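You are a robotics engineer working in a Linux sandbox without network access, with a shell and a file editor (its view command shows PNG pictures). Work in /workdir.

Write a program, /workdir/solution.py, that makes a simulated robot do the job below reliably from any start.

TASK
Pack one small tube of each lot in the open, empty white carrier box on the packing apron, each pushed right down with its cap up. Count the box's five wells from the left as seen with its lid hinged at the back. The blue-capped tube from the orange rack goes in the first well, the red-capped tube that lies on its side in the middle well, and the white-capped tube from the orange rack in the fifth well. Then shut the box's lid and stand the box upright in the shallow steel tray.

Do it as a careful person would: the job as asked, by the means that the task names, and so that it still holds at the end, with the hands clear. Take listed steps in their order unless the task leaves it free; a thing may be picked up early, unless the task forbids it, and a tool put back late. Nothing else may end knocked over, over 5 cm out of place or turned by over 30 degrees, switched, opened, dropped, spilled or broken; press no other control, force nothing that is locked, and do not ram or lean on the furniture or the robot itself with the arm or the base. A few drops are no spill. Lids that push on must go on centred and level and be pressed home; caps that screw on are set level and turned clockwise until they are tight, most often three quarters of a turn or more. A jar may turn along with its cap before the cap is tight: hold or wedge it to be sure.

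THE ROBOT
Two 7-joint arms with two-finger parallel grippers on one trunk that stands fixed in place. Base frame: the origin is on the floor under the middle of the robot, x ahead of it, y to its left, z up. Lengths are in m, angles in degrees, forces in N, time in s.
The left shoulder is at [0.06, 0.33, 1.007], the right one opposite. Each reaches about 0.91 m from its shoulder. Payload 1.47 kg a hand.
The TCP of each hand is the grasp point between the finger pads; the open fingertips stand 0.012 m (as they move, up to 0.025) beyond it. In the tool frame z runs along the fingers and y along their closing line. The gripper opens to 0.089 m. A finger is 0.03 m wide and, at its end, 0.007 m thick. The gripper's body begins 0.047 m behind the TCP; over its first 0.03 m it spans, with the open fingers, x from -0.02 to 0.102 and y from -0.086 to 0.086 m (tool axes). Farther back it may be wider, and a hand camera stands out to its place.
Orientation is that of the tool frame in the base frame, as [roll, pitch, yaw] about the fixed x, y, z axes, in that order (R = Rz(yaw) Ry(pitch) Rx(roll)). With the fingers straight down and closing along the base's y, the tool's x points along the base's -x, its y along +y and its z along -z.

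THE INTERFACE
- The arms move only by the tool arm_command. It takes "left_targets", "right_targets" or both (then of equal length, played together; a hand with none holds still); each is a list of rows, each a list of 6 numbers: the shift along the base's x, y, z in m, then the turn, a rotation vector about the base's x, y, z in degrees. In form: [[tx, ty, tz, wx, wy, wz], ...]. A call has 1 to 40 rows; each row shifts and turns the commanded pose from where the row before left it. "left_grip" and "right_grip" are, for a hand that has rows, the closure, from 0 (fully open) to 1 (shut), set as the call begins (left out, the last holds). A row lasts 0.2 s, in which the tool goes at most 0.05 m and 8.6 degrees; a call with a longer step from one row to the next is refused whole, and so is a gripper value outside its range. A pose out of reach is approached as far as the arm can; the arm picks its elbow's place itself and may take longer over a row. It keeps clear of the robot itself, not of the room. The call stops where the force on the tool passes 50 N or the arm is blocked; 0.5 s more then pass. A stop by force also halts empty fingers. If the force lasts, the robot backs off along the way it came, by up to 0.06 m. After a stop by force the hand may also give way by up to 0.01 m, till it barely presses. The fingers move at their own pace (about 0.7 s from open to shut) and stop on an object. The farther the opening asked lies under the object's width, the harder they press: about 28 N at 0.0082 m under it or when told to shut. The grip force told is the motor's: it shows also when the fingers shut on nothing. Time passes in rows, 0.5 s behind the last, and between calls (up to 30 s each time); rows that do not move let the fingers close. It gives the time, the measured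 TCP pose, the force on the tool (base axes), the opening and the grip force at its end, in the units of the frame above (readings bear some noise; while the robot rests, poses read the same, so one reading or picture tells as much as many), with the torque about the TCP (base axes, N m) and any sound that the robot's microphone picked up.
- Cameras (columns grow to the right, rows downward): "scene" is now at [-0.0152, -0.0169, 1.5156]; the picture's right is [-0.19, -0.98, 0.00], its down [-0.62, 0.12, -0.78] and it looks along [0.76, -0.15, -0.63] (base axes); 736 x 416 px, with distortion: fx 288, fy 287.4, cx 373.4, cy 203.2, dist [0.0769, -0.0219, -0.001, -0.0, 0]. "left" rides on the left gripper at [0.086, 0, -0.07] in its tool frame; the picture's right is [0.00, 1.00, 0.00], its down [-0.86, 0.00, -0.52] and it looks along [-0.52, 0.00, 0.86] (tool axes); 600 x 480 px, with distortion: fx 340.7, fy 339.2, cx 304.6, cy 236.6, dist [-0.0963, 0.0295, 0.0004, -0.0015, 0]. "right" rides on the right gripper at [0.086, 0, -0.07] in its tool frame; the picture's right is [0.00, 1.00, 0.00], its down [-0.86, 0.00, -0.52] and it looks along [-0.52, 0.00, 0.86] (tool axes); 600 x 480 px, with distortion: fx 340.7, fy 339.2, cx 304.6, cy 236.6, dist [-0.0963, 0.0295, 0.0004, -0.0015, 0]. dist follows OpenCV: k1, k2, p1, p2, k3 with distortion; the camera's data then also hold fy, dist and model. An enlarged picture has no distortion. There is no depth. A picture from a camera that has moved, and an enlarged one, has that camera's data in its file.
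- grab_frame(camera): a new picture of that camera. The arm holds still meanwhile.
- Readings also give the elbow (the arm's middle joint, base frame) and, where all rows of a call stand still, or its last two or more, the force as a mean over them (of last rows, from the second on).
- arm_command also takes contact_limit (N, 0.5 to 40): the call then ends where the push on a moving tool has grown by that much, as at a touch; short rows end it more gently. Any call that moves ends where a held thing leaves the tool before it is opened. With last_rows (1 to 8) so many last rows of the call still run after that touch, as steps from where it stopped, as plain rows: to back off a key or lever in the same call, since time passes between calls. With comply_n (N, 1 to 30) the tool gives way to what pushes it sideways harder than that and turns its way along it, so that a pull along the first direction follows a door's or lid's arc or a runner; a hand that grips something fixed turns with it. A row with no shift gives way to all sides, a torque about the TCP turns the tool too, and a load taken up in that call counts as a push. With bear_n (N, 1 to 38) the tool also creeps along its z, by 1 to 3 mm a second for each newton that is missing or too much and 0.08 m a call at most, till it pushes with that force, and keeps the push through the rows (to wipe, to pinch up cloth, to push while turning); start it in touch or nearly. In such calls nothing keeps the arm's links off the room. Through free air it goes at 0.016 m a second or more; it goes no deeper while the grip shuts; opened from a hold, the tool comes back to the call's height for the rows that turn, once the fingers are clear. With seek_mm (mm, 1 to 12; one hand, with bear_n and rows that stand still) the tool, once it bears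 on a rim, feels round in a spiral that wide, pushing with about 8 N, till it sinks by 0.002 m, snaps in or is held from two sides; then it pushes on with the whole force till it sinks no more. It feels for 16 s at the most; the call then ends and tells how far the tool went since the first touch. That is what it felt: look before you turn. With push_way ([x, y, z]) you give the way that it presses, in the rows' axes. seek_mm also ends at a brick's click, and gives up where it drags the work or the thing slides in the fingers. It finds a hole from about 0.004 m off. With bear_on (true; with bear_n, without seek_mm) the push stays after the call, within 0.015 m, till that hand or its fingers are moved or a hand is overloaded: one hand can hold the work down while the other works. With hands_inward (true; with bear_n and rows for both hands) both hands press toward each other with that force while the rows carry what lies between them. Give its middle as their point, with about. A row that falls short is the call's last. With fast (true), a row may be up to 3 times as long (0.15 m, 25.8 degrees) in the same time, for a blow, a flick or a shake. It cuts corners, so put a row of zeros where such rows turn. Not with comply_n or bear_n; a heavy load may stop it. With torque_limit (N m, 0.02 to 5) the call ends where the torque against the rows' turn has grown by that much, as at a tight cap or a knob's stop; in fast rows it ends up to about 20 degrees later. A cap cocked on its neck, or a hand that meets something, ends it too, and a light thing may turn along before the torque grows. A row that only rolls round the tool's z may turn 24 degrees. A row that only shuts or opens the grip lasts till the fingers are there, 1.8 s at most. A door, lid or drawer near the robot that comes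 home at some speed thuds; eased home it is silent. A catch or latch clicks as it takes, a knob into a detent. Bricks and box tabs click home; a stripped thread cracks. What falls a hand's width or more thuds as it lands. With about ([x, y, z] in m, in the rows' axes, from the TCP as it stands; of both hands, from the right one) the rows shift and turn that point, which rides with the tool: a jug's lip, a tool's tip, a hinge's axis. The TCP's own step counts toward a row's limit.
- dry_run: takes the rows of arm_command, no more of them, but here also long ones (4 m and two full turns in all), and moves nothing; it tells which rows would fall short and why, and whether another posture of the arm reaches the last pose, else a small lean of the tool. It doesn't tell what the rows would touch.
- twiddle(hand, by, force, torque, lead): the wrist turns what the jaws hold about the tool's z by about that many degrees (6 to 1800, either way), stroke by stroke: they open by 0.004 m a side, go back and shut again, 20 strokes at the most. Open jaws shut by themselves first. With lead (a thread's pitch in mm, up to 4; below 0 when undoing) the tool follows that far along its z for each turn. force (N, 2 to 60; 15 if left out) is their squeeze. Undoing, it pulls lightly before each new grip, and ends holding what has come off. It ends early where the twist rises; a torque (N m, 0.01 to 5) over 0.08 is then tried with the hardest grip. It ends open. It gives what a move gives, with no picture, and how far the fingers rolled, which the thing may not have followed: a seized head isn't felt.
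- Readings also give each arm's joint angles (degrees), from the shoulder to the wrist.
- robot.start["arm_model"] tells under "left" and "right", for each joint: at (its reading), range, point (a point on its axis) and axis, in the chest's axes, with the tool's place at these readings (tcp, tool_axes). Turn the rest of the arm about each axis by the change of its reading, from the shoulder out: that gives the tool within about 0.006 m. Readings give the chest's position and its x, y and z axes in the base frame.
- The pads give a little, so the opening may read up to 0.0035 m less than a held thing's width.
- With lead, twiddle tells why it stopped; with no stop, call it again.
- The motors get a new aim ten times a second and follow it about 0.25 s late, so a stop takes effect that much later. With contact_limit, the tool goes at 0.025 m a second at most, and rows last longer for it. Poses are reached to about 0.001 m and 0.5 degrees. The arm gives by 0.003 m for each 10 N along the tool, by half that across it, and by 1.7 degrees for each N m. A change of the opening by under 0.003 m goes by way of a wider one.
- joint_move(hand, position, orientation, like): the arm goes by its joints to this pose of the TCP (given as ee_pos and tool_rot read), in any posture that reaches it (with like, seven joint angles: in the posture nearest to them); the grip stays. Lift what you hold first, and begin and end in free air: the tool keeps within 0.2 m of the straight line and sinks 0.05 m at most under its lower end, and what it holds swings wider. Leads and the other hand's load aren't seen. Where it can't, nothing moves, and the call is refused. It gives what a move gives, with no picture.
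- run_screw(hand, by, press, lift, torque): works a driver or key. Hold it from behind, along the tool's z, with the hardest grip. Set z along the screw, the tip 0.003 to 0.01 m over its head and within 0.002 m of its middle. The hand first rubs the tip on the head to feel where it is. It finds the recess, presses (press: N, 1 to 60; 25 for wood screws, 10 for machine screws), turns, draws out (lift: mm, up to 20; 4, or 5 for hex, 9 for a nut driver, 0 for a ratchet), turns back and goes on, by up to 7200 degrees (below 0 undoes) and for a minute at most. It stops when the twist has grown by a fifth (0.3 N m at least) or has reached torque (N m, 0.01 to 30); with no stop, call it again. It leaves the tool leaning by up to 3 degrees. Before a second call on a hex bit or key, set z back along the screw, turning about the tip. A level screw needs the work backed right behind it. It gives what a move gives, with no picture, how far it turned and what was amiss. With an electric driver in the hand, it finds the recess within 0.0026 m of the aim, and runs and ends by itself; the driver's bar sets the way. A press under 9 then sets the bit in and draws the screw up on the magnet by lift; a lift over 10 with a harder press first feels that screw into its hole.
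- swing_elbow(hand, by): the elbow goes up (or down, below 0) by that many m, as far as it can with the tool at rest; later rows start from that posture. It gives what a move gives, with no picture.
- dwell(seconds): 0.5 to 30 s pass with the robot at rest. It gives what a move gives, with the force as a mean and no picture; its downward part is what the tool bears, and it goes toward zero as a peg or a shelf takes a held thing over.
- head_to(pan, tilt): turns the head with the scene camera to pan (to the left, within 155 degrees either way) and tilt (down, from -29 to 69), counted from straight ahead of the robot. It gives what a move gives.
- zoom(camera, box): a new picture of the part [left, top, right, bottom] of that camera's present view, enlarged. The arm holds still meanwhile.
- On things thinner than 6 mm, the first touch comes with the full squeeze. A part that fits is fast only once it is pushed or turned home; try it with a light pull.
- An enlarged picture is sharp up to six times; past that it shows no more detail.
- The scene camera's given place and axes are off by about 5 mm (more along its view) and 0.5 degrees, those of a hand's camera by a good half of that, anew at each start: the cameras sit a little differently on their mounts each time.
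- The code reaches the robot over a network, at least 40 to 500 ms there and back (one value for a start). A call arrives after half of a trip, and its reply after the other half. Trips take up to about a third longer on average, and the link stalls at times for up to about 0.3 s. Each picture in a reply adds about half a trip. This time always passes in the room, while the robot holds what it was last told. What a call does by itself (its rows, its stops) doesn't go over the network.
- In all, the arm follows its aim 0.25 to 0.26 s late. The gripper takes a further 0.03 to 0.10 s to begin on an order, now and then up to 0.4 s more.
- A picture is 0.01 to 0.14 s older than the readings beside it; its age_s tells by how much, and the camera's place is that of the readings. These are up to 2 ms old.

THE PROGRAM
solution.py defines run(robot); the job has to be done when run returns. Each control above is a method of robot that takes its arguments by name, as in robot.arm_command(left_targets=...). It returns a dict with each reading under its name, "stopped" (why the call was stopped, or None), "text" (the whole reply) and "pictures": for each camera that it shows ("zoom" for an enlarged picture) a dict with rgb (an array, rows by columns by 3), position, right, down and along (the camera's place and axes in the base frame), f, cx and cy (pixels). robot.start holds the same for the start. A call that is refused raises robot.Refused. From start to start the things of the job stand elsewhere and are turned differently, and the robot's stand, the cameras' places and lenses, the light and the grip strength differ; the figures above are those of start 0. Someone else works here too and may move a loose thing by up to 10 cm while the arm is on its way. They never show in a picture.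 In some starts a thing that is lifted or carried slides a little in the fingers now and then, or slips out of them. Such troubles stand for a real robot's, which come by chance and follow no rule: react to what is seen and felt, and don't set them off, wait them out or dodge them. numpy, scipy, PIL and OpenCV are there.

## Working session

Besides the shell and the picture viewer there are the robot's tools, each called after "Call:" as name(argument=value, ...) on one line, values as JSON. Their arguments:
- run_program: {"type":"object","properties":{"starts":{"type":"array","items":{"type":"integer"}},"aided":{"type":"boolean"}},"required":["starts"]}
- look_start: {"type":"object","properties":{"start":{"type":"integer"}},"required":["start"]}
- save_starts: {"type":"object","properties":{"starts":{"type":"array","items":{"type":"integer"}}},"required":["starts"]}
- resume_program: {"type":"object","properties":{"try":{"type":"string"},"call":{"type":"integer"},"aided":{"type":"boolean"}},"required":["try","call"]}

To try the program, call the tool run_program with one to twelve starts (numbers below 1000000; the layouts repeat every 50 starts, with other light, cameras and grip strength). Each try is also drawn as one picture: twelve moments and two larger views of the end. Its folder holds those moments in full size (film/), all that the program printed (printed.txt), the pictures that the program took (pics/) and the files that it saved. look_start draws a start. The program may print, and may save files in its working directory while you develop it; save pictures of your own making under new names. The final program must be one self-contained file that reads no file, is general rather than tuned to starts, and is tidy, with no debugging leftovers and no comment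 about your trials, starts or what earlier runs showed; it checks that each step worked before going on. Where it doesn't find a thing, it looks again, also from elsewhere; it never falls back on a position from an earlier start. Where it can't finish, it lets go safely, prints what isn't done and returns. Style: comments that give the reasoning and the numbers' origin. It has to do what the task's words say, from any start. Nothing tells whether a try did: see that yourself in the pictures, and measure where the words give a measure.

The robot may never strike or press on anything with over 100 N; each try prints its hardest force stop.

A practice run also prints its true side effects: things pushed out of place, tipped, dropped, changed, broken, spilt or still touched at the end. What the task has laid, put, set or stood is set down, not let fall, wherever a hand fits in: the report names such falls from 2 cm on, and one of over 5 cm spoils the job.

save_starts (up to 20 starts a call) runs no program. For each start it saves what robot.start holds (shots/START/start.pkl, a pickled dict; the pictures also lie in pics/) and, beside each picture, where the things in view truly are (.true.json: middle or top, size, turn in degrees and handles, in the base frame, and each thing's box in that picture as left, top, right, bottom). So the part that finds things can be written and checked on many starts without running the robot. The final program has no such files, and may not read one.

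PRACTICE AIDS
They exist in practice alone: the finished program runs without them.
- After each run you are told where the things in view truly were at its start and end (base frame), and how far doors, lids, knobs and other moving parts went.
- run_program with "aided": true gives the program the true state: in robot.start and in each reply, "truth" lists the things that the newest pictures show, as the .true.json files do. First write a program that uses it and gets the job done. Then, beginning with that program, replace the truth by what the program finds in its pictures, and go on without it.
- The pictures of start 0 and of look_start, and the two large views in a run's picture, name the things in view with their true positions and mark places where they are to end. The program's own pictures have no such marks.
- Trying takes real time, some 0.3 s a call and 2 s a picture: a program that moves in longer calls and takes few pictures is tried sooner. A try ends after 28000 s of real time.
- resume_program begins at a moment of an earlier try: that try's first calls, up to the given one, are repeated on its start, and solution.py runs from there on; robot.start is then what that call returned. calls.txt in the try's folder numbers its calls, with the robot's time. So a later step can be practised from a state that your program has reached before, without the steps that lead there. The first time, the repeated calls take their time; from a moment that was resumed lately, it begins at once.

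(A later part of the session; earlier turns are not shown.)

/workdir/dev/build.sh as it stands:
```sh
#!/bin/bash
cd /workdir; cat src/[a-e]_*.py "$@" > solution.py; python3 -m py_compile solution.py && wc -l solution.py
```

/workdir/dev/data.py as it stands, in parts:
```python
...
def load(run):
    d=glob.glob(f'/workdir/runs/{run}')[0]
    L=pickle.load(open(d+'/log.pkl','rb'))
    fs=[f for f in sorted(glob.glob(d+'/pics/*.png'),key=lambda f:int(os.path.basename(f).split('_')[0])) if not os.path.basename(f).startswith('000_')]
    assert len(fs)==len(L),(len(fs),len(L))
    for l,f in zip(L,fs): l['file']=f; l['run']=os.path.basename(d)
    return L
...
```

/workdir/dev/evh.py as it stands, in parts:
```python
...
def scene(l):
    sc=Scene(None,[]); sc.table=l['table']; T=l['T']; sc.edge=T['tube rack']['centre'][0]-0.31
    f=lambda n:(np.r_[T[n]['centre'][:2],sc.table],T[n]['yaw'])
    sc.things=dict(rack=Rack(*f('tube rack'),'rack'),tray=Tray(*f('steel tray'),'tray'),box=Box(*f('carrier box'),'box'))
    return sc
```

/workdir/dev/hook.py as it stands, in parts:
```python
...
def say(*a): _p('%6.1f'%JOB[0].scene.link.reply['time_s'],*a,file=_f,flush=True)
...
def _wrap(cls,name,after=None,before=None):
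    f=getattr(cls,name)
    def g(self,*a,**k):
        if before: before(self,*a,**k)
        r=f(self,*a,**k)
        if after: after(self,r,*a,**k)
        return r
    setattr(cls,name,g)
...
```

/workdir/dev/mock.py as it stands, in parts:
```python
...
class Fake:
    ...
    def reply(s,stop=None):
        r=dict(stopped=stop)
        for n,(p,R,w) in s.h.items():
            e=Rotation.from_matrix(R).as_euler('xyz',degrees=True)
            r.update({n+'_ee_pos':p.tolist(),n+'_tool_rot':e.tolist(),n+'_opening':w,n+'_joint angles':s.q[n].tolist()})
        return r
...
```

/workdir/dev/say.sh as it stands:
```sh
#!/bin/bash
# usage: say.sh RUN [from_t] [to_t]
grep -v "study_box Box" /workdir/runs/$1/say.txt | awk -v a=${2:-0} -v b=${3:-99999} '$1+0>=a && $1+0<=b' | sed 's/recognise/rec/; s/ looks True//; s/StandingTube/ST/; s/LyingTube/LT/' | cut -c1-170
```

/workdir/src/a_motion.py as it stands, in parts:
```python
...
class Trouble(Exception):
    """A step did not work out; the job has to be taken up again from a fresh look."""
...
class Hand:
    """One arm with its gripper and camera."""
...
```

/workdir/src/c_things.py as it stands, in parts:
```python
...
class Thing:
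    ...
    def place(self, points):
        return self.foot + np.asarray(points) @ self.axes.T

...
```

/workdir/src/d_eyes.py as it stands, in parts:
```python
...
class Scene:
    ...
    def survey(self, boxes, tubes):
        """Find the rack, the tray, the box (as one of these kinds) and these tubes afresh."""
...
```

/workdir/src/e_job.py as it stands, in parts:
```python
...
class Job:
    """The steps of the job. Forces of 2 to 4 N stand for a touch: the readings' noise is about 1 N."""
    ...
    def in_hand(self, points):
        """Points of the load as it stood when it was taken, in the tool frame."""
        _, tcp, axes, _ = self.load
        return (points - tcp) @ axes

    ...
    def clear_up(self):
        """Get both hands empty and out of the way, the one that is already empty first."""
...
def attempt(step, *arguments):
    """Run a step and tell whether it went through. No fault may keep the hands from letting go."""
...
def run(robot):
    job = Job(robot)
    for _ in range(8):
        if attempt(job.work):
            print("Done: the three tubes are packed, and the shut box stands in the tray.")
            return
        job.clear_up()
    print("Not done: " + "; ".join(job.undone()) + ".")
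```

```bash
cd /workdir; cat dev/slips.py; python3 dev/slips.py '02[0-8]*' 2>&1 | tail -50 | cut -c1-200
```

```text
import sys,re; sys.path.insert(0,'/workdir/dev')
from data import *
TN={'blue':'small tube','red':'red-capped old-lot tube','white':'racked small tube','box':'carrier box'}
for r in runs(sys.argv[1]):
    try: L=pickle.load(open(f'/workdir/runs/{r}/log.pkl','rb')); S=open(f'/workdir/runs/{r}/say.txt').read().split('\n')
    except Exception: continue
    took=None
    for i,ln in enumerate(S):
        m=re.search(r'took (\w+) (\w+) .*lean (-?\d+)',ln)
        if m: took=m; t0=float(ln.split()[0])
        if 'lost what' in ln and took:
            t=float(ln.split()[0]); later=[l for l in L if l['rep']['time_s']>t+5 and 'T' in l]
            if not later: continue
            l=later[min(2,len(later)-1)]; T=l['T'][TN[took[2]]]; B=l['T']['carrier box']
            print(r,took[2],'lean',took[3],'after %.1f'%(t-t0),T['centre'],'tilt',T['tilt'],'from box',np.round(np.subtract(T['centre'][:2],B['centre'][:2]),3),S[i+1].split('>',2)[-1][:40]); took=None
020_start1 box lean 55 after 14.2 [0.597, -0.021, 0.845] tilt 0 from box [0. 0.]  carry > go > send
020_start1 blue lean 30 after 6.9 [0.597, -0.128, 0.826] tilt 88 from box [-0.028  0.033]  insert > carry > go > send
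020_start17 white lean 30 after 2.5 [0.756, -0.06, 0.846] tilt 0 from box [ 0.121 -0.091]  insert > carry > shift > send
020_start17 white lean 30 after 8.8 [0.599, 0.055, 0.826] tilt 88 from box [-0.036  0.024]  insert > carry > go > send
020_start4 box lean 55 after 18.8 [0.726, 0.073, 0.845] tilt 0 from box [0. 0.]  set_down > go > send
022_start0 red lean 60 after 7.3 [0.581, -0.041, 0.826] tilt 88 from box [-0.096 -0.001]  insert > carry > go > send
022_start0 white lean 30 after 4.7 [0.665, -0.172, 0.826] tilt 88 from box [-0.011 -0.132]  insert > carry > go > send
024_start13 blue lean 30 after 5.5 [0.687, -0.21, 0.843] tilt 0 from box [ 0.053 -0.099]  insert > carry > go > send
025_start15 blue lean 30 after 7.5 [0.602, -0.043, 0.826] tilt 88 from box [-0.031 -0.093]  insert > carry > go > send
025_start17 red lean 0 after 8.5 [0.668, 0.024, 0.826] tilt 88 from box [ 0.061 -0.096]  pick > lay_ready > move > carry > go > 
025_start18 red lean 60 after 5.9 [0.618, 0.006, 0.826] tilt 88 from box [-0.017 -0.094]  insert > carry > go > send
025_start18 red lean 0 after 8.1 [0.619, 0.062, 0.826] tilt 88 from box [-0.018  0.142]  pick > lay_ready > move > carry > go > 
025_start18 red lean 60 after 4.9 [0.612, 0.071, 0.826] tilt 88 from box [-0.025  0.151]  insert > carry > go > send
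025_start19 white lean 30 after 6.6 [0.58, -0.078, 0.826] tilt 88 from box [-0.007 -0.078]  insert > carry > go > send
026_start59 white lean 30 after 5.8 [0.609, -0.069, 0.843] tilt 0 from box [-0.028 -0.069]  insert > carry > go > send
026_start62 blue lean 30 after 4.0 [0.72, -0.199, 0.843] tilt 0 from box [ 0.094 -0.04 ]  insert > carry > go > send
026_start62 white lean 30 after 6.0 [0.604, -0.082, 0.843] tilt 0 from box [-0.022  0.077]  insert > carry > go > send
026_start62 white lean 30 after 27.2 [0.61, -0.194, 0.844] tilt 1 from box [-0.016 -0.035]  insert > go > send
028_start52 blue lean 30 after 5.2 [0.714, -0.205, 0.843] tilt 0 from box [ 0.053 -0.105]  insert > carry > carry > go > send
028_start52 red lean 60 after 21.8 [0.68, 0.0, 0.826] tilt 88 from box [0.019 0.101]  set_down > go > send
```

```bash
cd /workdir; sed -n 1,140p dev/mock.py
```

```text
"""Kinematic mock-up: the real Job with a fake robot and truth for eyes."""
import sys,glob,json,random,time,collections
for _f in sorted(glob.glob('/workdir/src/[a-e]_*.py')): exec(compile(open(_f).read(),_f,'exec'))
np.set_printoptions(precision=3,suppress=True,linewidth=200)
W={}; EV=[]; S={}
def print(*a): EV.append(' '.join(map(str,a)))
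def callers():
    fr=sys._getframe(); n=[]
    while fr: n.append(fr.f_code.co_name); fr=fr.f_back
    return n
def step_name():
    n=callers(); return '/'.join([x for x in n[::-1] if x in('survey','study','stage','lay_ready','pick','insert','press','shut_lid','stand_in_tray','put_down','withdraw','move','take','carry','set_down','park','fly')])
import pickle
START=pickle.load(open('/workdir/shots/0/start.pkl','rb'))
class Fake:
    class Refused(Exception): pass
    def __init__(s):
        s.h={n:[np.array(START[n+'_ee_pos']),tool_axes(180,0),OPEN] for n in('left','right')}; s.held={}; s.t=0
        s.q={n:np.array(START[n+'_joint angles']) for n in s.h}; s.arm={n:Arm(START['arm_model'][n],START['chest position']) for n in s.h}
        s.start=dict(s.reply(),pictures=dict(left=0,right=0),arm_model=START['arm_model']); s.start['chest position']=START['chest position']
    def reply(s,stop=None):
        r=dict(stopped=stop)
        for n,(p,R,w) in s.h.items():
            e=Rotation.from_matrix(R).as_euler('xyz',degrees=True)
            r.update({n+'_ee_pos':p.tolist(),n+'_tool_rot':e.tolist(),n+'_opening':w,n+'_joint angles':s.q[n].tolist()})
        return r
    def joint_move(s,hand,position,orientation,like):
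        s.q[hand]=np.array(like)
        if 'fly' in callers(): S['re'].append(step_name().replace('/fly','').split('/')[-1]+hand[0].upper())
        s.h[hand][:2]=np.array(position),Rotation.from_euler('xyz',orientation,degrees=True).as_matrix(); s.t+=3; return s.reply()
    def land(s,n):
        name,kind,pts=s.held.pop(n); p,R,_=s.h[n]; a,b=p+pts@R.T
        if issubclass(kind,Tube):
            box=W['box']; l=box.local(b)
            if abs(l[0])<0.04 and abs(l[1])<0.01: assert np.linalg.norm(b[:2]-box.well(name,0)[:2])<0.002; S['in'].add(name); return
            up=unit(a-b)[2]>0.9
            t=StandingTube(np.r_[b[:2],0.82],0,name) if up else LyingTube(np.r_[(a+b)[:2]/2,0.82],bearing(b-a),name)
        else: t=type(W.get('was',kind(TCP,0,'')))(np.r_[a[:2]+S['rng'].normal(0,0.0015,2),0.82],bearing(b-a),name)
        if W['tray'].contains(t.foot): t=t.at(t.foot+UP*0.004,t.yaw)
        W[name]=t
    def arm_command(s,contact_limit=None,**k):
        n='left' if 'left_targets' in k else 'right'; h=s.h[n]; H=getattr(S['job'],n); c=callers(); s.t+=0.7
        if n+'_grip' in k:
            w=OPEN*(1-k[n+'_grip'])
            if 'grip' in c:
                fr=sys._getframe()
                while fr.f_code.co_name!='take': fr=fr.f_back
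                t=fr.f_locals['thing']; w=fr.f_locals['grasp'].thickness
                if 'shut_lid' not in c:
                    t=W.pop(t.name); s.held[n]=t.name,type(t),((t.ends if isinstance(t,Tube) else t.place([[0,0,0],[0.04,0,0]]))-h[0])@h[1]
                    S['takes'].append(t.name[0]+n[0].upper())
            elif n in s.held: s.land(n)
            h[2]=w
        for i,row in enumerate(k[n+'_targets']):
            row=np.array(row); s.t+=0.2
            assert np.linalg.norm(row[:3])<=0.05 and np.linalg.norm(row[3:])<=8.6,row
            p,R=h[0]+row[:3],Rotation.from_rotvec(row[3:],degrees=True).as_matrix()@h[1]
            pts=p+hand_shape(round(h[2],3))@R.T
            low=(p+tip_corner(h[2])@R.T)[2]; floor=0.82
            if contact_limit and row[2]<0:
                if 'take' in c and 'shift' in c:
                    fr=sys._getframe()
                    while fr.f_code.co_name!='take': fr=fr.f_back
                    if low<fr.f_locals['thing'].foot[2]: return s.reply('as was asked')
                if n in s.held and('set_down' in c or 'lower' in c) and (p+s.held[n][2]@R.T)[:,2].min()<0.819+0.004*W['tray'].contains(p)+0.005*(s.held[n][1] is LyingTube and 'set_down' in c): return s.reply('as was asked')
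                if 'shut_lid' in c and 'take' not in c and low<0.8725: W['box']=ShutBox(W['box'].foot,W['box'].yaw,'box'); h[0]=p; return s.reply('as was asked')
            h[0],h[1]=p,R
            q=s.arm[n].follow(s.q[n],p,R)
            if q is None: S['warn']['reach '+step_name()]+=1
            else:
                rg=s.arm[n].range
                if min((q-rg[:,0]).min(),(rg[:,1]-q).min())<3: S['warn'][f'limit q{1+np.minimum(q-rg[:,0],rg[:,1]-q).argmin()} '+step_name()]+=1
                if np.abs(q-s.q[n]).max()>45: S['warn']['whirl '+step_name()]+=1
                s.q[n]=q
            if abs(wrap(Rotation.from_matrix(R).as_euler('xyz',degrees=True)[2]-H.radial(p)))>170: S['warn']['twist '+step_name()]+=1
            if pts[:,2].min()<0.818: S['warn']['table '+step_name()]+=1
            if ((pts[:,0]>S['edge']+0.29)&(pts[:,2]<0.82+0.1)&((pts[:,1]>W['rack'].foot[1]+0.42)|(pts[:,1]<W['rack'].foot[1]-0.28))).any() or ((pts[:,0]>S['edge']+0.37)&(pts[:,2]<0.82+0.17)&(pts[:,1]>W['rack'].foot[1]+0.3)).any(): S['warn']['machine '+step_name()]+=1
            for name,t in W.items():
                own=name=='box' and any(x in c for x in('press','shut_lid','withdraw')) or any(x in c for x in('take','set_down')) and name not in('tray','rack') and np.linalg.norm(t.foot[:2]-p[:2])<0.095 and (name==S['job'].load[0].name if 'set_down' in c else True) or name=='box' and 'insert' in c and 'carry' not in c and 'fly' not in c
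                if not own and clearance(pts,t.walls() if name=='tray' else t.blocks())<0.001 and not(name=='rack' and 'take' in c): S['warn'][f'hit {name} '+step_name()]+=1
            o=s.h['left' if n=='right' else 'right']; q=o[0]+hand_shape(0.089)[::7]@o[1].T
            if np.linalg.norm(pts[::7,None]-q,axis=-1).min()<0.015: S['warn']['hands '+step_name()]+=1
            if n in s.held and issubclass(s.held[n][1],Tube) and 'insert' in c:
                b=(p+s.held[n][2]@R.T)[1]; S['near']=min(S['near'],b[0]-S['edge'])
                if S['drop']==s.held[n][0] and S['rng'].random()<0.04 and 'carry' in c or S['drop']==s.held[n][0] and b[2]>0.87 and 'carry' not in c:
                    name=s.held.pop(n)[0]; S['drop']=None; h[2]=0.0
                    while True:
                        t=(LyingTube if S['rng'].random()<0.85 else StandingTube)(np.r_[b[:2]+S['rng'].normal(0,0.035,2),0.82],S['rng'].uniform(-180,180),name)
                        if t.foot[0]>S['edge']+0.02 and t.foot[0]<S['edge']+0.27 and clearance(t.shape(),[b for m,x in W.items() for b in(x.walls() if m=='tray' else x.blocks())])>0.0005: break
                    if W['tray'].contains(t.foot): t=t.at(t.foot+UP*0.004,t.yaw)
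                    W[name]=t; EV.append(f'DROP {type(t).__name__} {name} d={t.foot[0]-S["edge"]:.3f} y={t.foot[1]:.3f} z={t.foot[2]:.3f} yaw {t.yaw:.0f} rack gap {clearance(t.shape(),W["rack"].blocks()):.3f} tray gap {clearance(t.shape(),W["tray"].walls()):.3f} box gap {clearance(t.shape(),W["box"].blocks()):.3f}')
                    return s.reply('the held thing left the tool')
        return s.reply()
def survey(s,boxes,tubes):
    s.edge=S['edge']; s.things={n:t for n,t in W.items() if n not in WELLS or n in tubes}
    for hand in s.hands: hand.release(OPEN); hand.swing_to(Pose([0.53,-0.06+0.19*hand.side,1.1],0,40))
def recognise(s,hands,thing,reach,span):
    if 'press' in callers() and thing.name in WELLS: return thing,float(thing.name in S['in'])
    if S['move']==thing.name and S['rng'].random()<0.3:
        S['move']=None; t0=W[thing.name]
        for _ in range(100):
            t=t0.at(t0.foot+heading(S['rng'].uniform(0,360))*S['rng'].uniform(0.04,0.1),t0.yaw)
            if S['edge']+0.05<t.foot[0] and t.shape()[:,0].max()<S['edge']+0.28 and clearance(t.shape(),[b for m,x in W.items() if m!=t.name for b in x.blocks()])>0.01: W[t.name]=t; EV.append(f'MOVED {t.name} d={t.foot[0]-S["edge"]:.3f} {t.foot}'); break
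    t=W[thing.name]; return t,float(np.linalg.norm(t.foot[:2]-thing.foot[:2])<reach*1.3)
def study(s,hand):
    v=[x for vs in zip(*(s.things['box'].views(hand,k) for k in(0,10,20,30))) for x in list(filter(hand.reaches,vs))[:1]]
    for x in v: hand.fly(x)
    if len(v)<3: raise Trouble('too far to study')
    if len(v)<5: S['warn'][f'views {len(v)}']+=1
    hand.calibrated=True
Scene.survey,Scene.recognise,Scene.study_box=survey,recognise,study
Job.sight_bottom=lambda s,h,b:b
_i=Job.__init__
def _init(s,r): _i(s,r); S['job']=s
Job.__init__=_init
_ins=Job.insert
def _insert(s,h): S['places'].append(f'{s.box.foot[0]-S["edge"]:.2f},{s.box.foot[1]:.2f}'); _ins(s,h)
Job.insert=_insert
def layout(k):
    T={}
    for f in glob.glob(f'/workdir/shots/{k}/pics/*.true.json')+glob.glob(f'/workdir/shots/{k}/*.true.json'):
        d=json.load(open(f)); d=d if isinstance(d,list) else d.get('things',d)
        for t in d:
            c=t.get('centre',t.get('top'))
            if not(t['name']=='carrier box' and c[0]>0.8): T[t['name']]=t
    r=np.r_[T['red-capped old-lot tube']['centre'][:2],0.82]
    return r,[(np.r_[T[n]['centre'][:2],0.82]-r,T[n]['yaw']) for n in('carrier box','steel tray')]
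LAY=[layout(k) for k in range(20)]
def trial(seed,drop=False,move=False):
    rng=np.random.default_rng(seed); W.clear(); EV.clear()
    if seed<20: r,(b,t)=LAY[seed]
    else:
        r=np.array([rng.choice([0.603,0.653,0.703]),rng.choice([-0.047,0.003,0.053]),0.82]); b=LAY[rng.integers(20)][1][0]; t=LAY[rng.integers(20)][1][1]
        b=(b[0],rng.uniform(-180,180)); t=(t[0],t[1]+rng.uniform(-20,20))
    S.update(edge=r[0]-0.193,rng=rng,warn=collections.Counter(),takes=[],re=[],places=[],near=1,drop=rng.choice(list(WELLS)) if drop else None,move=rng.choice(['box','tray','red']) if move else None); S['in']=set()
    W.update(red=LyingTube(r,-96,'red'),box=Box(r+b[0],b[1],'box'),tray=Tray(r+t[0],t[1],'tray'),rack=Rack(r+[0.117,-0.163,0],-90,'rack'),blue=StandingTube(r+[0.104,-0.189,0.003],0,'blue'),white=StandingTube(r+[0.104,-0.111,0.003],0,'white'))
    if clearance(W['box'].shape(),W['red'].blocks()+W['tray'].blocks())<0.01: return
    R=Fake(); t0=time.time(); run(R); ok=EV[-1].startswith('Done')
    ev=[e for i,e in enumerate(EV[:-1]) if e not in EV[:i] and 'lost what' not in e and 'not seen where' not in e]
    if not ok or S['warn'] or '-v' in sys.argv: sys.stdout.write(f"{seed} {'ok' if ok else 'FAIL'} e={S['edge']:.2f} {' '.join(S['takes'])} | {' '.join(dict.fromkeys(S['places']))} near {S['near']:.2f} re {' '.join(S['re'])} {dict(S['warn']) or ''} {ev or ''} cpu {time.time()-t0:.0f}\n"); sys.stdout.flush()
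```

```bash
cd /workdir; sed -i 's/    for _ in range(8):/    for _ in range(12):/' src/e_job.py; dev/build.sh; (timeout 560 python3 dev/mock.py 100 118 -d > /tmp/d1.txt 2>&1 &) ; timeout 560 python3 dev/mock.py 118 136 -d > /tmp/d2.txt 2>&1; sleep 5; tail -8 /tmp/d1.txt /tmp/d2.txt | cut -c1-220
```

```text
1658 solution.pytail: option used in invalid context -- 8
```

```bash
cd /workdir; cat /tmp/d1.txt /tmp/d2.txt | cut -c1-330; pgrep -fa mock.py
```

```text
108 ok e=0.41 bL bR rL wR bR wR wR bL | 0.17,-0.11 0.17,0.02 near 0.11 re studyR {'hit tray shut_lid/take': 1, 'hit tray shut_lid': 1} ['DROP LyingTube white d=0.093 y=-0.095 z=0.820 yaw 15 rack gap 0.164 tray gap 0.092 box gap 0.047'] cpu 8
18 ok, 0 failed
125 ok e=0.46 bL bR rL bR rL rR wR bR | 0.17,-0.11 0.17,0.07 near 0.12 re  {'reach withdraw/park': 2} ['DROP LyingTube red d=0.158 y=-0.017 z=0.820 yaw -149 rack gap 0.104 tray gap 0.154 box gap 0.041'] cpu 8
128 ok e=0.51 bL bR rL rR bR wR bR | 0.15,-0.10 0.17,-0.00 near 0.10 re  {'limit q4 withdraw': 1, 'reach withdraw/park': 2} ['DROP StandingTube red d=0.176 y=0.023 z=0.820 yaw 176 rack gap 0.146 tray gap 0.252 box gap 0.075'] cpu 6
131 ok e=0.46 bL bL bR rL rR rL wR bR | 0.16,-0.16 near 0.11 re  {'limit q4 withdraw': 1, 'reach withdraw/park': 2} ['DROP LyingTube red d=0.169 y=-0.026 z=0.820 yaw -144 rack gap 0.116 tray gap 0.035 box gap 0.075'] cpu 8
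132 FAIL e=0.51 bL bL bR | 0.16,0.04 near 0.24 re   ['DROP LyingTube blue d=0.268 y=-0.179 z=0.820 yaw -82 rack gap 0.003 tray gap 0.227 box gap 0.173', 'Trouble: the blue tube cannot be grasped where it is'] cpu 16
16 ok, 1 failed
```

```bash
cd /workdir; cat > dev/drops.py <<'E'

# ---- staged drops at random rows of a carry, to exercise the recovery ----
import os as _os
_rng=np.random.default_rng(int.from_bytes(_os.urandom(4),'little'))
LEFT={'blue':3,'red':2,'white':3,'Box':1,'ShutBox':1}; AT={}
def _plan(s,r,h,t,g,**k):
    key=t.name if isinstance(t,Tube) else type(t).__name__
    AT.clear()
    if LEFT[key] and _sys._getframe(2).f_code.co_name in('pick','move') and not(isinstance(t,Tube) and _sys._getframe(2).f_code.co_name=='move'):
        AT.update(key=key,hand=h,n=int(_rng.integers(2,34 if isinstance(t,Tube) else 22)))
_wrap(Job,'take',_plan)
_send0=Hand.send
def send(s,rows,width=None,touch=None):
    if AT and s is AT['hand'] and s.holds is not None and width is None and touch is None:
        if AT['n']<len(rows):
            n=AT['n']; key=AT['key']; LEFT[key]-=1; AT.clear()
            if n: _send0(s,rows[:n])
            t=JOB[0].load[0]; p=s.place(JOB[0].in_hand(t.ends if isinstance(t,Tube) else t.foot[None]))
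            w=s.holds+0.008; s.holds=None
            attempt(_send0,s,rows[n:n+3],w)
            say('DROPPED',key,np.round(p,3).tolist())
            raise Trouble(f'the {s.name} hand lost what it held (staged)')
        AT['n']-=len(rows)
    return _send0(s,rows,width,touch)
Hand.send=send
SAID=[]
def print(*a,_q=print):
    say('PRINT',*a); SAID.append(str(a[0]))
    e=_sys.exc_info()[1]
    if e is not None: say('   at',' > '.join(f.name for f in _tb.extract_tb(e.__traceback__) if f.name!='g'))
    if e is not None and not isinstance(e,Trouble): say(_tb.format_exc())
    if 'staged' not in SAID[-1]: _p('%.0f'%JOB[0].scene.link.reply['time_s'],str(a[0])[:110])
def run(robot):
    job=Job(robot)
    for _ in range(20):
        if attempt(job.work):
            print('Done',LEFT); return
        if len(SAID)>1 and SAID[-1]==SAID[-2] and 'lost' not in SAID[-1]: break
        job.clear_up()
    print('Not done',LEFT)
E
dev/build.sh dev/hook.py dev/drops.py
```

```text
1759 solution.py
```

Call:
run_program(starts=[64,65,66,68,69,100], aided=true)

```text
start 64: the program ran to its end; ended at 1661 s after 890 calls; force stops 0; side effects: none; picture: runs/029_start64/film.png
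truly, at the start (base frame, m): small tube middle [0.757, -0.236, 0.846], turned -90.0 degrees; first well of the carrier box in dial pocket 4 top [0.664, 0.116, 0.822], turned -130.0 degrees; racked small tube middle [0.757, -0.158, 0.846], turned -90.0 degrees; last well of the carrier box in dial pocket 4 top [0.626, 0.07, 0.822], turned -130.0 degrees; red-capped old-lot tube middle [0.653, -0.047, 0.826], turned 0.0 degrees; middle well of the carrier box in dial pocket 4 top [0.645, 0.093, 0.822], turned -130.0 degrees; box lid middle [0.658, 0.082, 0.883], turned to 120.0 degrees (shut 0.0, open 115.0); carrier box middle [0.645, 0.093, 0.845], turned -130.0 degrees; steel tray middle [0.687, -0.429, 0.828], turned -80.0 degrees; tube rack middle [0.77, -0.21, 0.831], turned -90.0 degrees
truly, at the end (base frame, m): first well of the carrier box in dial pocket 4 top [0.691, -0.459, 0.826], turned 100.0 degrees; racked small tube middle [0.597, -0.056, 0.826], turned -152.0 degrees; last well of the carrier box in dial pocket 4 top [0.681, -0.4, 0.826], turned 100.0 degrees; middle well of the carrier box in dial pocket 4 top [0.686, -0.43, 0.826], turned 100.0 degrees; box lid middle [0.688, -0.429, 0.875], turned to 0.0 degrees (shut 0.0, open 115.0); carrier box middle [0.686, -0.43, 0.849], turned 100.0 degrees; steel tray middle [0.687, -0.429, 0.828], turned -80.0 degrees; reset button middle [0.796, 0.477, 0.895], slid to -0.0 (shut 0.0, open 0.004); index button middle [0.796, 0.413, 0.895], slid to -0.0 (shut 0.0, open 0.004); emergency stop button middle [0.8, 0.541, 0.916], slid to 0.0 (shut 0.0, open 0.007); print button middle [0.763, -0.615, 0.9], slid to -0.0 (shut 0.0, open 0.004); check button middle [0.796, 0.348, 0.895], slid to -0.0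 (shut 0.0, open 0.004); label printer middle [0.801, -0.585, 0.857], turned -90.0 degrees; printer lid middle [0.841, -0.585, 0.902], turned to -0.0 degrees (shut 0.0, open 105.0); hood light switch middle [0.886, 0.477, 0.901], turned to 90.0 degrees (shut 0.0, open 90.0); feeder switch middle [0.886, 0.413, 0.901], turned to 0.0 degrees (shut 0.0, open 90.0)
truly, parts that move: box lid turns from 0 (shut) to 115 (open) degrees: 120 at the start, -0 to 120.8 on the way, 0 at the end; check button slides from 0 (shut) to 4 (open) mm: -0 at the start, -0 to -0 on the way, -0 at the end; index button slides from 0 (shut) to 4 (open) mm: -0 at the start, -0 to -0 on the way, -0 at the end; print button slides from 0 (shut) to 4 (open) mm: -0 at the start, -0 to -0 on the way, -0 at the end; printer lid turns from 0 (shut) to 105 (open) degrees: -0 at the start, -0 to -0 on the way, -0 at the end; check scale tare button slides from 0 (shut) to 2 (open) mm: -0 at the start, -0 to -0 on the way, -0 at the end; top drawer slides from 0 (shut) to 340 (open) mm: 0 at the start, 0 to 0 on the way, 0 at the end; feeder switch turns from 0 (shut) to 90 (open) degrees: 0 at the start, 0 to 0 on the way, 0 at the end
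1661 Done

start 65: the program ran to its end; ended at 1963 s after 1076 calls; force stops 0; side effects: none; picture: runs/029_start65/film.png
truly, at the start (base frame, m): small tube middle [0.757, -0.236, 0.846], turned -90.0 degrees; first well of the carrier box in dial pocket 4 top [0.633, 0.116, 0.822], turned -57.0 degrees; racked small tube middle [0.757, -0.158, 0.846], turned -90.0 degrees; last well of the carrier box in dial pocket 4 top [0.665, 0.066, 0.822], turned -57.0 degrees; red-capped old-lot tube middle [0.653, -0.047, 0.826], turned 0.0 degrees; middle well of the carrier box in dial pocket 4 top [0.649, 0.091, 0.822], turned -57.0 degrees; box lid middle [0.663, 0.1, 0.883], turned to 120.0 degrees (shut 0.0, open 115.0); carrier box middle [0.649, 0.091, 0.845], turned -57.0 degrees; steel tray middle [0.522, -0.303, 0.828], turned 102.0 degrees; tube rack middle [0.77, -0.21, 0.831], turned -90.0 degrees
truly, at the end (base frame, m): first well of the carrier box in dial pocket 4 top [0.661, -0.23, 0.822], turned 161.0 degrees; last well of the carrier box in dial pocket 4 top [0.604, -0.211, 0.822], turned 161.0 degrees; middle well of the carrier box in dial pocket 4 top [0.632, -0.221, 0.822], turned 161.0 degrees; box lid middle [0.633, -0.218, 0.871], turned to -0.0 degrees (shut 0.0, open 115.0); carrier box middle [0.632, -0.221, 0.845], turned 161.0 degrees; steel tray middle [0.522, -0.303, 0.828], turned 102.0 degrees; tube rack middle [0.77, -0.21, 0.831], turned -90.0 degrees; reset button middle [0.796, 0.477, 0.895], slid to -0.0 (shut 0.0, open 0.004); index button middle [0.796, 0.413, 0.895], slid to -0.0 (shut 0.0, open 0.004); emergency stop button middle [0.8, 0.541, 0.916], slid to 0.0 (shut 0.0, open 0.007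); check button middle [0.796, 0.348, 0.895], slid to -0.0 (shut 0.0, open 0.004); check scale middle [0.917, -0.375, 0.829], turned -90.0 degrees; marker pen middle [0.965, -0.215, 0.829], turned -84.0 degrees; box lid middle [0.963, -0.05, 0.871], turned to -0.0 degrees (shut 0.0, open 115.0); carrier box middle [0.965, -0.05, 0.845], turned -95.0 degrees; hood light switch middle [0.886, 0.477, 0.901], turned to 90.0 degrees (shut 0.0, open 90.0)
truly, parts that move: box lid turns from 0 (shut) to 115 (open) degrees: 120 at the start, -0 to 121.8 on the way, -0 at the end; check button slides from 0 (shut) to 4 (open) mm: -0 at the start, -0 to -0 on the way, -0 at the end; index button slides from 0 (shut) to 4 (open) mm: -0 at the start, -0 to -0 on the way, -0 at the end; print button slides from 0 (shut) to 4 (open) mm: -0 at the start, -0 to -0 on the way, -0 at the end; printer lid turns from 0 (shut) to 105 (open) degrees: -0 at the start, -0 to -0 on the way, -0 at the end; check scale tare button slides from 0 (shut) to 2 (open) mm: -0 at the start, -0 to -0 on the way, -0 at the end; top drawer slides from 0 (shut) to 340 (open) mm: 0 at the start, 0 to 0 on the way, 0 at the end; box lid turns from 0 (shut) to 115 (open) degrees: 120 at the start, 120 to 120 on the way, 120 at the end
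1150 Trouble: the red tube is not seen in its well
1932 Trouble: the box is not seen where it should be
1963 Trouble: the box is not seen where it should be
1963 Not done

start 66: the program ran to its end; ended at 1403 s after 853 calls; force stops 0; side effects: none; picture: runs/029_start66/film.png
truly, at the start (base frame, m): small tube middle [0.707, -0.186, 0.846], turned -90.0 degrees; first well of the carrier box in dial pocket 4 top [0.611, 0.166, 0.822], turned -99.0 degrees; racked small tube middle [0.707, -0.108, 0.846], turned -90.0 degrees; last well of the carrier box in dial pocket 4 top [0.601, 0.106, 0.822], turned -99.0 degrees; red-capped old-lot tube middle [0.603, 0.003, 0.826], turned 0.0 degrees; middle well of the carrier box in dial pocket 4 top [0.606, 0.136, 0.822], turned -99.0 degrees; box lid middle [0.623, 0.133, 0.883], turned to 120.0 degrees (shut 0.0, open 115.0); carrier box middle [0.606, 0.136, 0.845], turned -99.0 degrees; steel tray middle [0.545, -0.398, 0.828], turned 125.0 degrees; print button middle [0.713, -0.565, 0.9], slid to -0.0 (shut 0.0, open 0.004); reject bin middle [0.665, -0.86, 0.855], turned -94.0 degrees; label printer cord middle [0.745, -0.673, 0.831]; label printer middle [0.751, -0.535, 0.857], turned -90.0 degrees; label printer plug middle [0.802, -0.728, 0.872], turned -90.0 degrees; printer lid middle [0.791, -0.535, 0.902], turned to -0.0 degrees (shut 0.0, open 105.0); shipping carton left flap middle [0.662, -0.969, 0.904], turned to 7.0 degrees (shut -90.0, open 60.0)
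truly, at the end (base frame, m): first well of the carrier box in dial pocket 4 top [0.561, -0.422, 0.826], turned 125.0 degrees; last well of the carrier box in dial pocket 4 top [0.527, -0.372, 0.826], turned 125.0 degrees; middle well of the carrier box in dial pocket 4 top [0.544, -0.397, 0.826], turned 125.0 degrees; box lid middle [0.545, -0.396, 0.875], turned to 0.0 degrees (shut 0.0, open 115.0); carrier box middle [0.544, -0.397, 0.849], turned 125.0 degrees; steel tray middle [0.545, -0.398, 0.828], turned 125.0 degrees; print button middle [0.713, -0.565, 0.9], slid to -0.0 (shut 0.0, open 0.004); index button middle [0.746, 0.463, 0.895], slid to -0.0 (shut 0.0, open 0.004); check button middle [0.746, 0.398, 0.895], slid to -0.0 (shut 0.0, open 0.004); reset button middle [0.746, 0.527, 0.895], slid to -0.0 (shut 0.0, open 0.004); emergency stop button middle [0.75, 0.591, 0.916], slid to 0.0 (shut 0.0, open 0.007); label printer middle [0.751, -0.535, 0.857], turned -90.0 degrees; printer lid middle [0.791, -0.535, 0.902], turned to -0.0 degrees (shut 0.0, open 105.0); used label roll middle [0.787, -0.535, 0.854], turned 0.0 degrees; feeder switch middle [0.836, 0.463, 0.901], turned to 0.0 degrees (shut 0.0, open 90.0); hood light switch middle [0.836, 0.527, 0.901], turned to 90.0 degrees (shut 0.0, open 90.0)
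truly, parts that move: box lid turns from 0 (shut) to 115 (open) degrees: 120 at the start, -0 to 120.9 on the way, 0 at the end; print button slides from 0 (shut) to 4 (open) mm: -0 at the start, -0 to -0 on the way, -0 at the end; printer lid turns from 0 (shut) to 105 (open) degrees: -0 at the start, -0 to -0 on the way, -0 at the end; shipping carton left flap turns from -90 (shut) to 60 (open) degrees: 7 at the start, 7 to 7 on the way, 7 at the end; top drawer slides from 0 (shut) to 340 (open) mm: 0 at the start, 0 to 0 on the way, 0 at the end; check button slides from 0 (shut) to 4 (open) mm: -0 at the start, -0 to -0 on the way, -0 at the end; check scale tare button slides from 0 (shut) to 2 (open) mm: -0 at the start, -0 to -0 on the way, -0 at the end; index button slides from 0 (shut) to 4 (open) mm: -0 at the start, -0 to -0 on the way, -0 at the end
1403 Done

start 68: the program ran to its end; ended at 1199 s after 611 calls; force stops 0; side effects: none; picture: runs/029_start68/film.png
truly, at the start (base frame, m): small tube middle [0.757, -0.186, 0.846], turned -90.0 degrees; first well of the carrier box in dial pocket 4 top [0.618, 0.122, 0.822], turned -72.0 degrees; racked small tube middle [0.757, -0.108, 0.846], turned -90.0 degrees; last well of the carrier box in dial pocket 4 top [0.636, 0.065, 0.822], turned -72.0 degrees; red-capped old-lot tube middle [0.653, 0.003, 0.826], turned 0.0 degrees; middle well of the carrier box in dial pocket 4 top [0.627, 0.094, 0.822], turned -72.0 degrees; box lid middle [0.643, 0.099, 0.883], turned to 120.0 degrees (shut 0.0, open 115.0); carrier box middle [0.627, 0.094, 0.845], turned -72.0 degrees; steel tray middle [0.631, -0.226, 0.828], turned -61.0 degrees; tube rack middle [0.77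, -0.16, 0.831], turned -90.0 degrees
truly, at the end (base frame, m): small tube middle [0.634, 0.13, 0.845], turned 133.0 degrees; first well of the carrier box in dial pocket 4 top [0.633, 0.13, 0.822], turned -90.0 degrees; racked small tube middle [0.757, -0.108, 0.846], turned -90.0 degrees; last well of the carrier box in dial pocket 4 top [0.633, 0.07, 0.822], turned -90.0 degrees; red-capped old-lot tube middle [0.639, 0.007, 0.826], turned -173.0 degrees; middle well of the carrier box in dial pocket 4 top [0.633, 0.1, 0.822], turned -90.0 degrees; box lid middle [0.651, 0.1, 0.882], turned to 125.5 degrees (shut 0.0, open 115.0); carrier box middle [0.633, 0.1, 0.845], turned -90.0 degrees; steel tray middle [0.631, -0.226, 0.828], turned -61.0 degrees; top drawer middle [0.592, 0.14, 0.655], slid to 0.0 (shut 0.0, open 0.34); print button middle [0.763, -0.565, 0.9], slid to -0.0 (shut 0.0, open 0.004); tube rack middle [0.77, -0.16, 0.831], turned -90.0 degrees; hex key middle [0.95, 0.16, 0.822], turned -100.0 degrees; check button middle [0.796, 0.398, 0.895], slid to -0.0 (shut 0.0, open 0.004); box lid middle [0.963, 0.0, 0.871], turned to -0.0 degrees (shut 0.0, open 115.0); label printer middle [0.801, -0.535, 0.857], turned -90.0 degrees
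truly, parts that move: box lid turns from 0 (shut) to 115 (open) degrees: 120 at the start, 120 to 125.5 on the way, 125.5 at the end; check button slides from 0 (shut) to 4 (open) mm: -0 at the start, -0 to -0 on the way, -0 at the end; top drawer slides from 0 (shut) to 340 (open) mm: 0 at the start, 0 to 0 on the way, 0 at the end; check scale tare button slides from 0 (shut) to 2 (open) mm: -0 at the start, -0 to -0 on the way, -0 at the end; print button slides from 0 (shut) to 4 (open) mm: -0 at the start, -0 to -0 on the way, -0 at the end; printer lid turns from 0 (shut) to 105 (open) degrees: -0 at the start, -0 to -0 on the way, -0 at the end; index button slides from 0 (shut) to 4 (open) mm: -0 at the start, -0 to -0 on the way, -0 at the end; gauge needle turns from 0 (shut) to 270 (open) degrees: 162 at the start, 162 to 162 on the way, 162 at the end
491 Trouble: the left fingers stopped at 0.0000 m, not 0.011 m
1121 Trouble: the box is not seen where it should be
1198 Trouble: the box is not seen where it should be
1198 Not done

start 69: the program ran to its end; ended at 1487 s after 850 calls; force stops 0; side effects: none; picture: runs/029_start69/film.png
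truly, at the start (base frame, m): small tube middle [0.707, -0.236, 0.846], turned -90.0 degrees; first well of the carrier box in dial pocket 4 top [0.622, 0.126, 0.822], turned -115.0 degrees; racked small tube middle [0.707, -0.158, 0.846], turned -90.0 degrees; last well of the carrier box in dial pocket 4 top [0.598, 0.072, 0.822], turned -115.0 degrees; red-capped old-lot tube middle [0.603, -0.047, 0.826], turned 0.0 degrees; middle well of the carrier box in dial pocket 4 top [0.61, 0.099, 0.822], turned -115.0 degrees; box lid middle [0.625, 0.092, 0.883], turned to 120.0 degrees (shut 0.0, open 115.0); carrier box middle [0.61, 0.099, 0.845], turned -115.0 degrees; steel tray middle [0.499, -0.358, 0.828], turned 27.0 degrees; print button middle [0.713, -0.615, 0.9], slid to -0.0 (shut 0.0, open 0.004)
truly, at the end (base frame, m): small tube middle [0.581, 0.081, 0.845], turned 11.0 degrees; first well of the carrier box in dial pocket 4 top [0.581, 0.081, 0.822], turned -90.0 degrees; racked small tube middle [0.569, -0.04, 0.843], turned -127.0 degrees; last well of the carrier box in dial pocket 4 top [0.581, 0.021, 0.822], turned -90.0 degrees; red-capped old-lot tube middle [0.582, 0.05, 0.845], turned 50.0 degrees; middle well of the carrier box in dial pocket 4 top [0.581, 0.051, 0.822], turned -90.0 degrees; box lid middle [0.599, 0.051, 0.883], turned to 121.1 degrees (shut 0.0, open 115.0); carrier box middle [0.581, 0.051, 0.845], turned -90.0 degrees; steel tray middle [0.499, -0.358, 0.828], turned 27.0 degrees; tube rack middle [0.72, -0.21, 0.831], turned -90.0 degrees; reset button middle [0.745, 0.477, 0.895], slid to -0.0 (shut 0.0, open 0.004); index button middle [0.745, 0.413, 0.895], slid to -0.0 (shut 0.0, open 0.004); emergency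 stop button middle [0.75, 0.541, 0.916], slid to 0.0 (shut 0.0, open 0.007); top drawer middle [0.542, 0.09, 0.655], slid to 0.0 (shut 0.0, open 0.34); check button middle [0.745, 0.349, 0.895], slid to -0.0 (shut 0.0, open 0.004); box lid middle [0.913, -0.05, 0.871], turned to -0.0 degrees (shut 0.0, open 115.0)
truly, parts that move: box lid turns from 0 (shut) to 115 (open) degrees: 120 at the start, 120 to 121.4 on the way, 121.1 at the end; print button slides from 0 (shut) to 4 (open) mm: -0 at the start, -0 to -0 on the way, -0 at the end; check button slides from 0 (shut) to 4 (open) mm: -0 at the start, -0 to -0 on the way, -0 at the end; top drawer slides from 0 (shut) to 340 (open) mm: 0 at the start, 0 to 0 on the way, 0 at the end; check scale tare button slides from 0 (shut) to 2 (open) mm: -0 at the start, -0 to -0 on the way, -0 at the end; index button slides from 0 (shut) to 4 (open) mm: -0 at the start, -0 to -0 on the way, -0 at the end; gauge needle turns from 0 (shut) to 270 (open) degrees: 162 at the start, 162 to 162 on the way, 162 at the end; printer lid turns from 0 (shut) to 105 (open) degrees: -0 at the start, -0 to -0 on the way, -0 at the end
316 Trouble: the left hand lost what it held
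440 Trouble: the left hand lost what it held
1401 Trouble: the white tube is not seen where it should be
1487 Trouble: the white tube is not seen where it should be
1487 Not done

start 100: the program ran to its end; ended at 1392 s after 874 calls; force stops 0; side effects: none; picture: runs/029_start100/film.png
truly, at the start (base frame, m): small tube middle [0.807, -0.136, 0.846], turned -90.0 degrees; first well of the carrier box in dial pocket 4 top [0.713, 0.134, 0.822], turned 84.0 degrees; racked small tube middle [0.807, -0.058, 0.846], turned -90.0 degrees; last well of the carrier box in dial pocket 4 top [0.719, 0.194, 0.822], turned 84.0 degrees; red-capped old-lot tube middle [0.703, 0.053, 0.826], turned 0.0 degrees; middle well of the carrier box in dial pocket 4 top [0.716, 0.164, 0.822], turned 84.0 degrees; box lid middle [0.699, 0.166, 0.883], turned to 120.0 degrees (shut 0.0, open 115.0); carrier box middle [0.716, 0.164, 0.845], turned 84.0 degrees; steel tray middle [0.719, -0.347, 0.828], turned -158.0 degrees; tube rack middle [0.82, -0.11, 0.831], turned -90.0 degrees
truly, at the end (base frame, m): first well of the carrier box in dial pocket 4 top [0.748, -0.334, 0.826], turned -158.0 degrees; last well of the carrier box in dial pocket 4 top [0.692, -0.356, 0.826], turned -158.0 degrees; middle well of the carrier box in dial pocket 4 top [0.72, -0.345, 0.826], turned -158.0 degrees; box lid middle [0.719, -0.343, 0.875], turned to 0.0 degrees (shut 0.0, open 115.0); carrier box middle [0.72, -0.345, 0.849], turned -158.0 degrees; steel tray middle [0.719, -0.347, 0.828], turned -158.0 degrees; print button middle [0.813, -0.515, 0.9], slid to -0.0 (shut 0.0, open 0.004); check button middle [0.846, 0.448, 0.895], slid to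 -0.0 (shut 0.0, open 0.004); index button middle [0.846, 0.513, 0.895], slid to -0.0 (shut 0.0, open 0.004); reset button middle [0.846, 0.577, 0.895], slid to -0.0 (shut 0.0, open 0.004); label printer middle [0.851, -0.485, 0.857], turned -90.0 degrees; emergency stop button middle [0.85, 0.641, 0.916], slid to 0.0 (shut 0.0, open 0.007); printer lid middle [0.891, -0.485, 0.902], turned to -0.0 degrees (shut 0.0, open 105.0); label printer cord middle [0.845, -0.623, 0.831]
truly, parts that move: box lid turns from 0 (shut) to 115 (open) degrees: 120 at the start, -0 to 122 on the way, 0 at the end; print button slides from 0 (shut) to 4 (open) mm: -0 at the start, -0 to -0 on the way, -0 at the end; printer lid turns from 0 (shut) to 105 (open) degrees: -0 at the start, -0 to -0 on the way, -0 at the end; box lid turns from 0 (shut) to 115 (open) degrees: 120 at the start, 120 to 120 on the way, 120 at the end; top drawer slides from 0 (shut) to 340 (open) mm: 0 at the start, 0 to 0 on the way, 0 at the end; box lid turns from 0 (shut) to 115 (open) degrees: -0 at the start, -0 to -0 on the way, -0 at the end; box lid turns from 0 (shut) to 115 (open) degrees: 120.1 at the start, 120.1 to 120.1 on the way, 120.1 at the end; box lid turns from 0 (shut) to 115 (open) degrees: 120.1 at the start, 120.1 to 120.1 on the way, 120.1 at the end
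1392 Done
```

```bash
cd /workdir; cat > dev/s2.sh <<'E'
#!/bin/bash
# like say.sh but hides weak or routine survey lines
/workdir/dev/say.sh "$@" | awk '{ s=1; for(i=1;i<=NF;i++) if($i=="share") s=$(i+1); if (s>0.55 || $0 !~ /survey/) print }' | grep -v "Rack rack\|Tray tray\|survey.*looks False\|studied\|CLEAR_UP\|   at attempt\|PRINT.*staged" | cut -c1-145
E
chmod +x dev/s2.sh; for r in 64 65 66 68 69 100; do echo == $r; grep DROPPED runs/029_start$r/say.txt | cut -c1-100; done; echo; dev/s2.sh 029_start64 1330 1520
```

```text
== 64
  92.1 DROPPED Box [[0.644, 0.074, 0.828]]
 264.8 DROPPED blue [[0.615, -0.093, 0.879], [0.614, -0.092, 0.832]]
 406.3 DROPPED blue [[0.606, -0.059, 0.866], [0.584, -0.086, 0.834]]
 546.8 DROPPED blue [[0.605, -0.088, 0.878], [0.592, -0.092, 0.833]]
 798.3 DROPPED red [[0.629, -0.044, 0.867], [0.604, -0.069, 0.836]]
 969.8 DROPPED red [[0.602, -0.093, 0.845], [0.595, -0.048, 0.836]]
1146.1 DROPPED white [[0.623, -0.059, 0.879], [0.623, -0.059, 0.832]]
1259.0 DROPPED white [[0.603, 0.01, 0.897], [0.602, 0.01, 0.85]]
1409.1 DROPPED white [[0.616, -0.098, 0.927], [0.616, -0.098, 0.88]]
1583.5 DROPPED ShutBox [[0.638, -0.17, 0.831]]
== 65
 109.9 DROPPED Box [[0.648, 0.085, 0.828]]
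 278.1 DROPPED blue [[0.594, 0.051, 0.879], [0.594, 0.05, 0.832]]
 456.5 DROPPED blue [[0.553, 0.191, 0.899], [0.553, 0.191, 0.852]]
 633.0 DROPPED blue [[0.618, 0.141, 0.873], [0.596, 0.125, 0.835]]
 955.7 DROPPED red [[0.605, -0.095, 0.839], [0.604, -0.048, 0.837]]
1067.6 DROPPED red [[0.612, 0.049, 0.929], [0.612, 0.049, 0.882]]
1356.3 DROPPED white [[0.601, -0.07, 0.908], [0.601, -0.07, 0.861]]
1489.7 DROPPED white [[0.605, -0.048, 0.878], [0.586, -0.056, 0.836]]
1633.9 DROPPED white [[0.618, -0.051, 0.874], [0.597, -0.068, 0.836]]
1898.1 DROPPED ShutBox [[0.633, -0.204, 0.833]]
== 66
  77.5 DROPPED Box [[0.57, -0.115, 0.828]]
 164.7 DROPPED blue [[0.57, -0.25, 0.879], [0.57, -0.25, 0.832]]
 296.2 DROPPED blue [[0.545, -0.126, 0.899], [0.545, -0.126, 0.852]]
 411.9 DROPPED blue [[0.562, -0.079, 0.841], [0.543, -0.122, 0.835]]
 575.1 DROPPED red [[0.598, -0.055, 0.864], [0.574, -0.084, 0.835]]
 707.7 DROPPED red [[0.547, -0.211, 0.879], [0.547, -0.211, 0.831]]
 892.3 DROPPED white [[0.545, -0.073, 0.88], [0.545, -0.073, 0.833]]
1018.1 DROPPED white [[0.55, -0.034, 0.85], [0.54, -0.078, 0.837]]
1110.0 DROPPED white [[0.553, -0.034, 0.842], [0.537, -0.078, 0.837]]
1318.7 DROPPED ShutBox [[0.583, -0.207, 0.833]]
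== 68
  87.4 DROPPED Box [[0.627, 0.094, 0.829]]
 250.8 DROPPED blue [[0.705, -0.132, 0.879], [0.705, -0.132, 0.832]]
 391.7 DROPPED blue [[0.612, 0.009, 0.874], [0.59, -0.007, 0.835]]
 630.3 DROPPED blue [[0.619, 0.113, 0.861], [0.599, 0.079, 0.836]]
 906.0 DROPPED red [[0.608, -0.008, 0.867], [0.585, 0.019, 0.836]]
1040.9 DROPPED red [[0.628, -0.022, 0.85], [0.617, 0.021, 0.837]]
== 69
  81.6 DROPPED Box [[0.556, -0.082, 0.829]]
 185.7 DROPPED blue [[0.671, -0.202, 0.877], [0.671, -0.202, 0.83]]
 605.3 DROPPED blue [[0.56, -0.089, 0.852], [0.546, -0.132, 0.836]]
 700.7 DROPPED blue [[0.566, -0.091, 0.851], [0.542, -0.129, 0.837]]
 913.6 DROPPED red [[0.605, -0.023, 0.839], [0.6, -0.07, 0.837]]
1010.3 DROPPED red [[0.614, -0.065, 0.873], [0.591, -0.083, 0.836]]
1225.6 DROPPED white [[0.706, -0.157, 0.888], [0.706, -0.157, 0.841]]
1313.9 DROPPED white [[0.571, -0.042, 0.88], [0.571, -0.042, 0.833]]
== 100
 104.5 DROPPED Box [[0.674, 0.142, 0.827]]
 262.6 DROPPED blue [[0.753, -0.136, 0.878], [0.753, -0.136, 0.831]]
 362.0 DROPPED blue [[0.628, -0.045, 0.878], [0.628, -0.045, 0.831]]
 481.3 DROPPED blue [[0.648, -0.008, 0.862], [0.626, -0.04, 0.836]]
 719.6 DROPPED red [[0.639, 0.019, 0.881], [0.626, 0.015, 0.836]]
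 889.8 DROPPED red [[0.624, -0.066, 0.882], [0.62, -0.066, 0.835]]
1121.3 DROPPED white [[0.732, -0.056, 0.878], [0.732, -0.056, 0.831]]
1322.8 DROPPED ShutBox [[0.666, 0.031, 0.833]]

1351.5    #197 stage/move/confirm/rec Box box [0.634, 0.04, 0.82] -90 share 0.93 n1 err [-0.23  0.23] -0.0 tilt 0 z 0.845
1362.8    took right box opening 0.0790 yaw -0 lean 12 twist -33
1366.3    SET_DOWN right [0.629, -0.07, 0.867] yaw 0 lean 12 twist -25 [-7.1, 34.5, 40.0, 97.0, -36.0, 49.4, 48.2]
1367.8    touch right go z 0.8693 [-0.3, -0.5, 0.3]
1371.9    #198 stage/move/confirm/rec Box box [0.637, -0.069, 0.82] -90 share 0.95 n1 err [-0.76  0.68] 0.1 tilt 0 z 0.845
1376.8 PICK white
1382.4    #199 pick/confirm/rec ST white [0.603, 0.011, 0.82] 0 share 0.84 n1 err [-0.27  0.09] 132.0 tilt 0 z 0.843
1385.4    #200 pick/confirm/rec ST white [0.602, 0.011, 0.82] 0 share 0.86 n1 err [-0.67  0.12] 132.0 tilt 0 z 0.843
1393.7    took right white opening 0.0130 yaw 24 lean 30 twist -8
1393.7 INSERT right
1405.0    #202 insert/confirm/rec Box box [0.638, -0.069, 0.82] -90 share 0.84 n2 err [-0.35  0.66] -0.1 tilt 0 z 0.845
1409.1 DROPPED white [[0.616, -0.098, 0.927], [0.616, -0.098, 0.88]]
1429.9    #207 survey/rec Box box [0.638, -0.068, 0.82] -90 share 1.00 n1 err [0.11 1.99] -0.0 tilt 0 z 0.845
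1488.9 PRESS left white
1494.0    #213 press/confirm/rec Box box [0.638, -0.07, 0.82] -90 share 1.00 n1 err [-0.21  0.35] 0.3 tilt 0 z 0.845
1494.0    #214 press/rec ST white [0.64, -0.098, 0.822] 0 share 0.60 n1 err [ 42.66 -41.92] 152.0 tilt 88 z 0.826
1512.2 SHUT_LID
1517.0    #215 shut_lid/confirm/rec Box box [0.638, -0.07, 0.82] -90 share 1.00 n1 err [-0.37  0.1 ] 0.3 tilt 0 z 0.845
```

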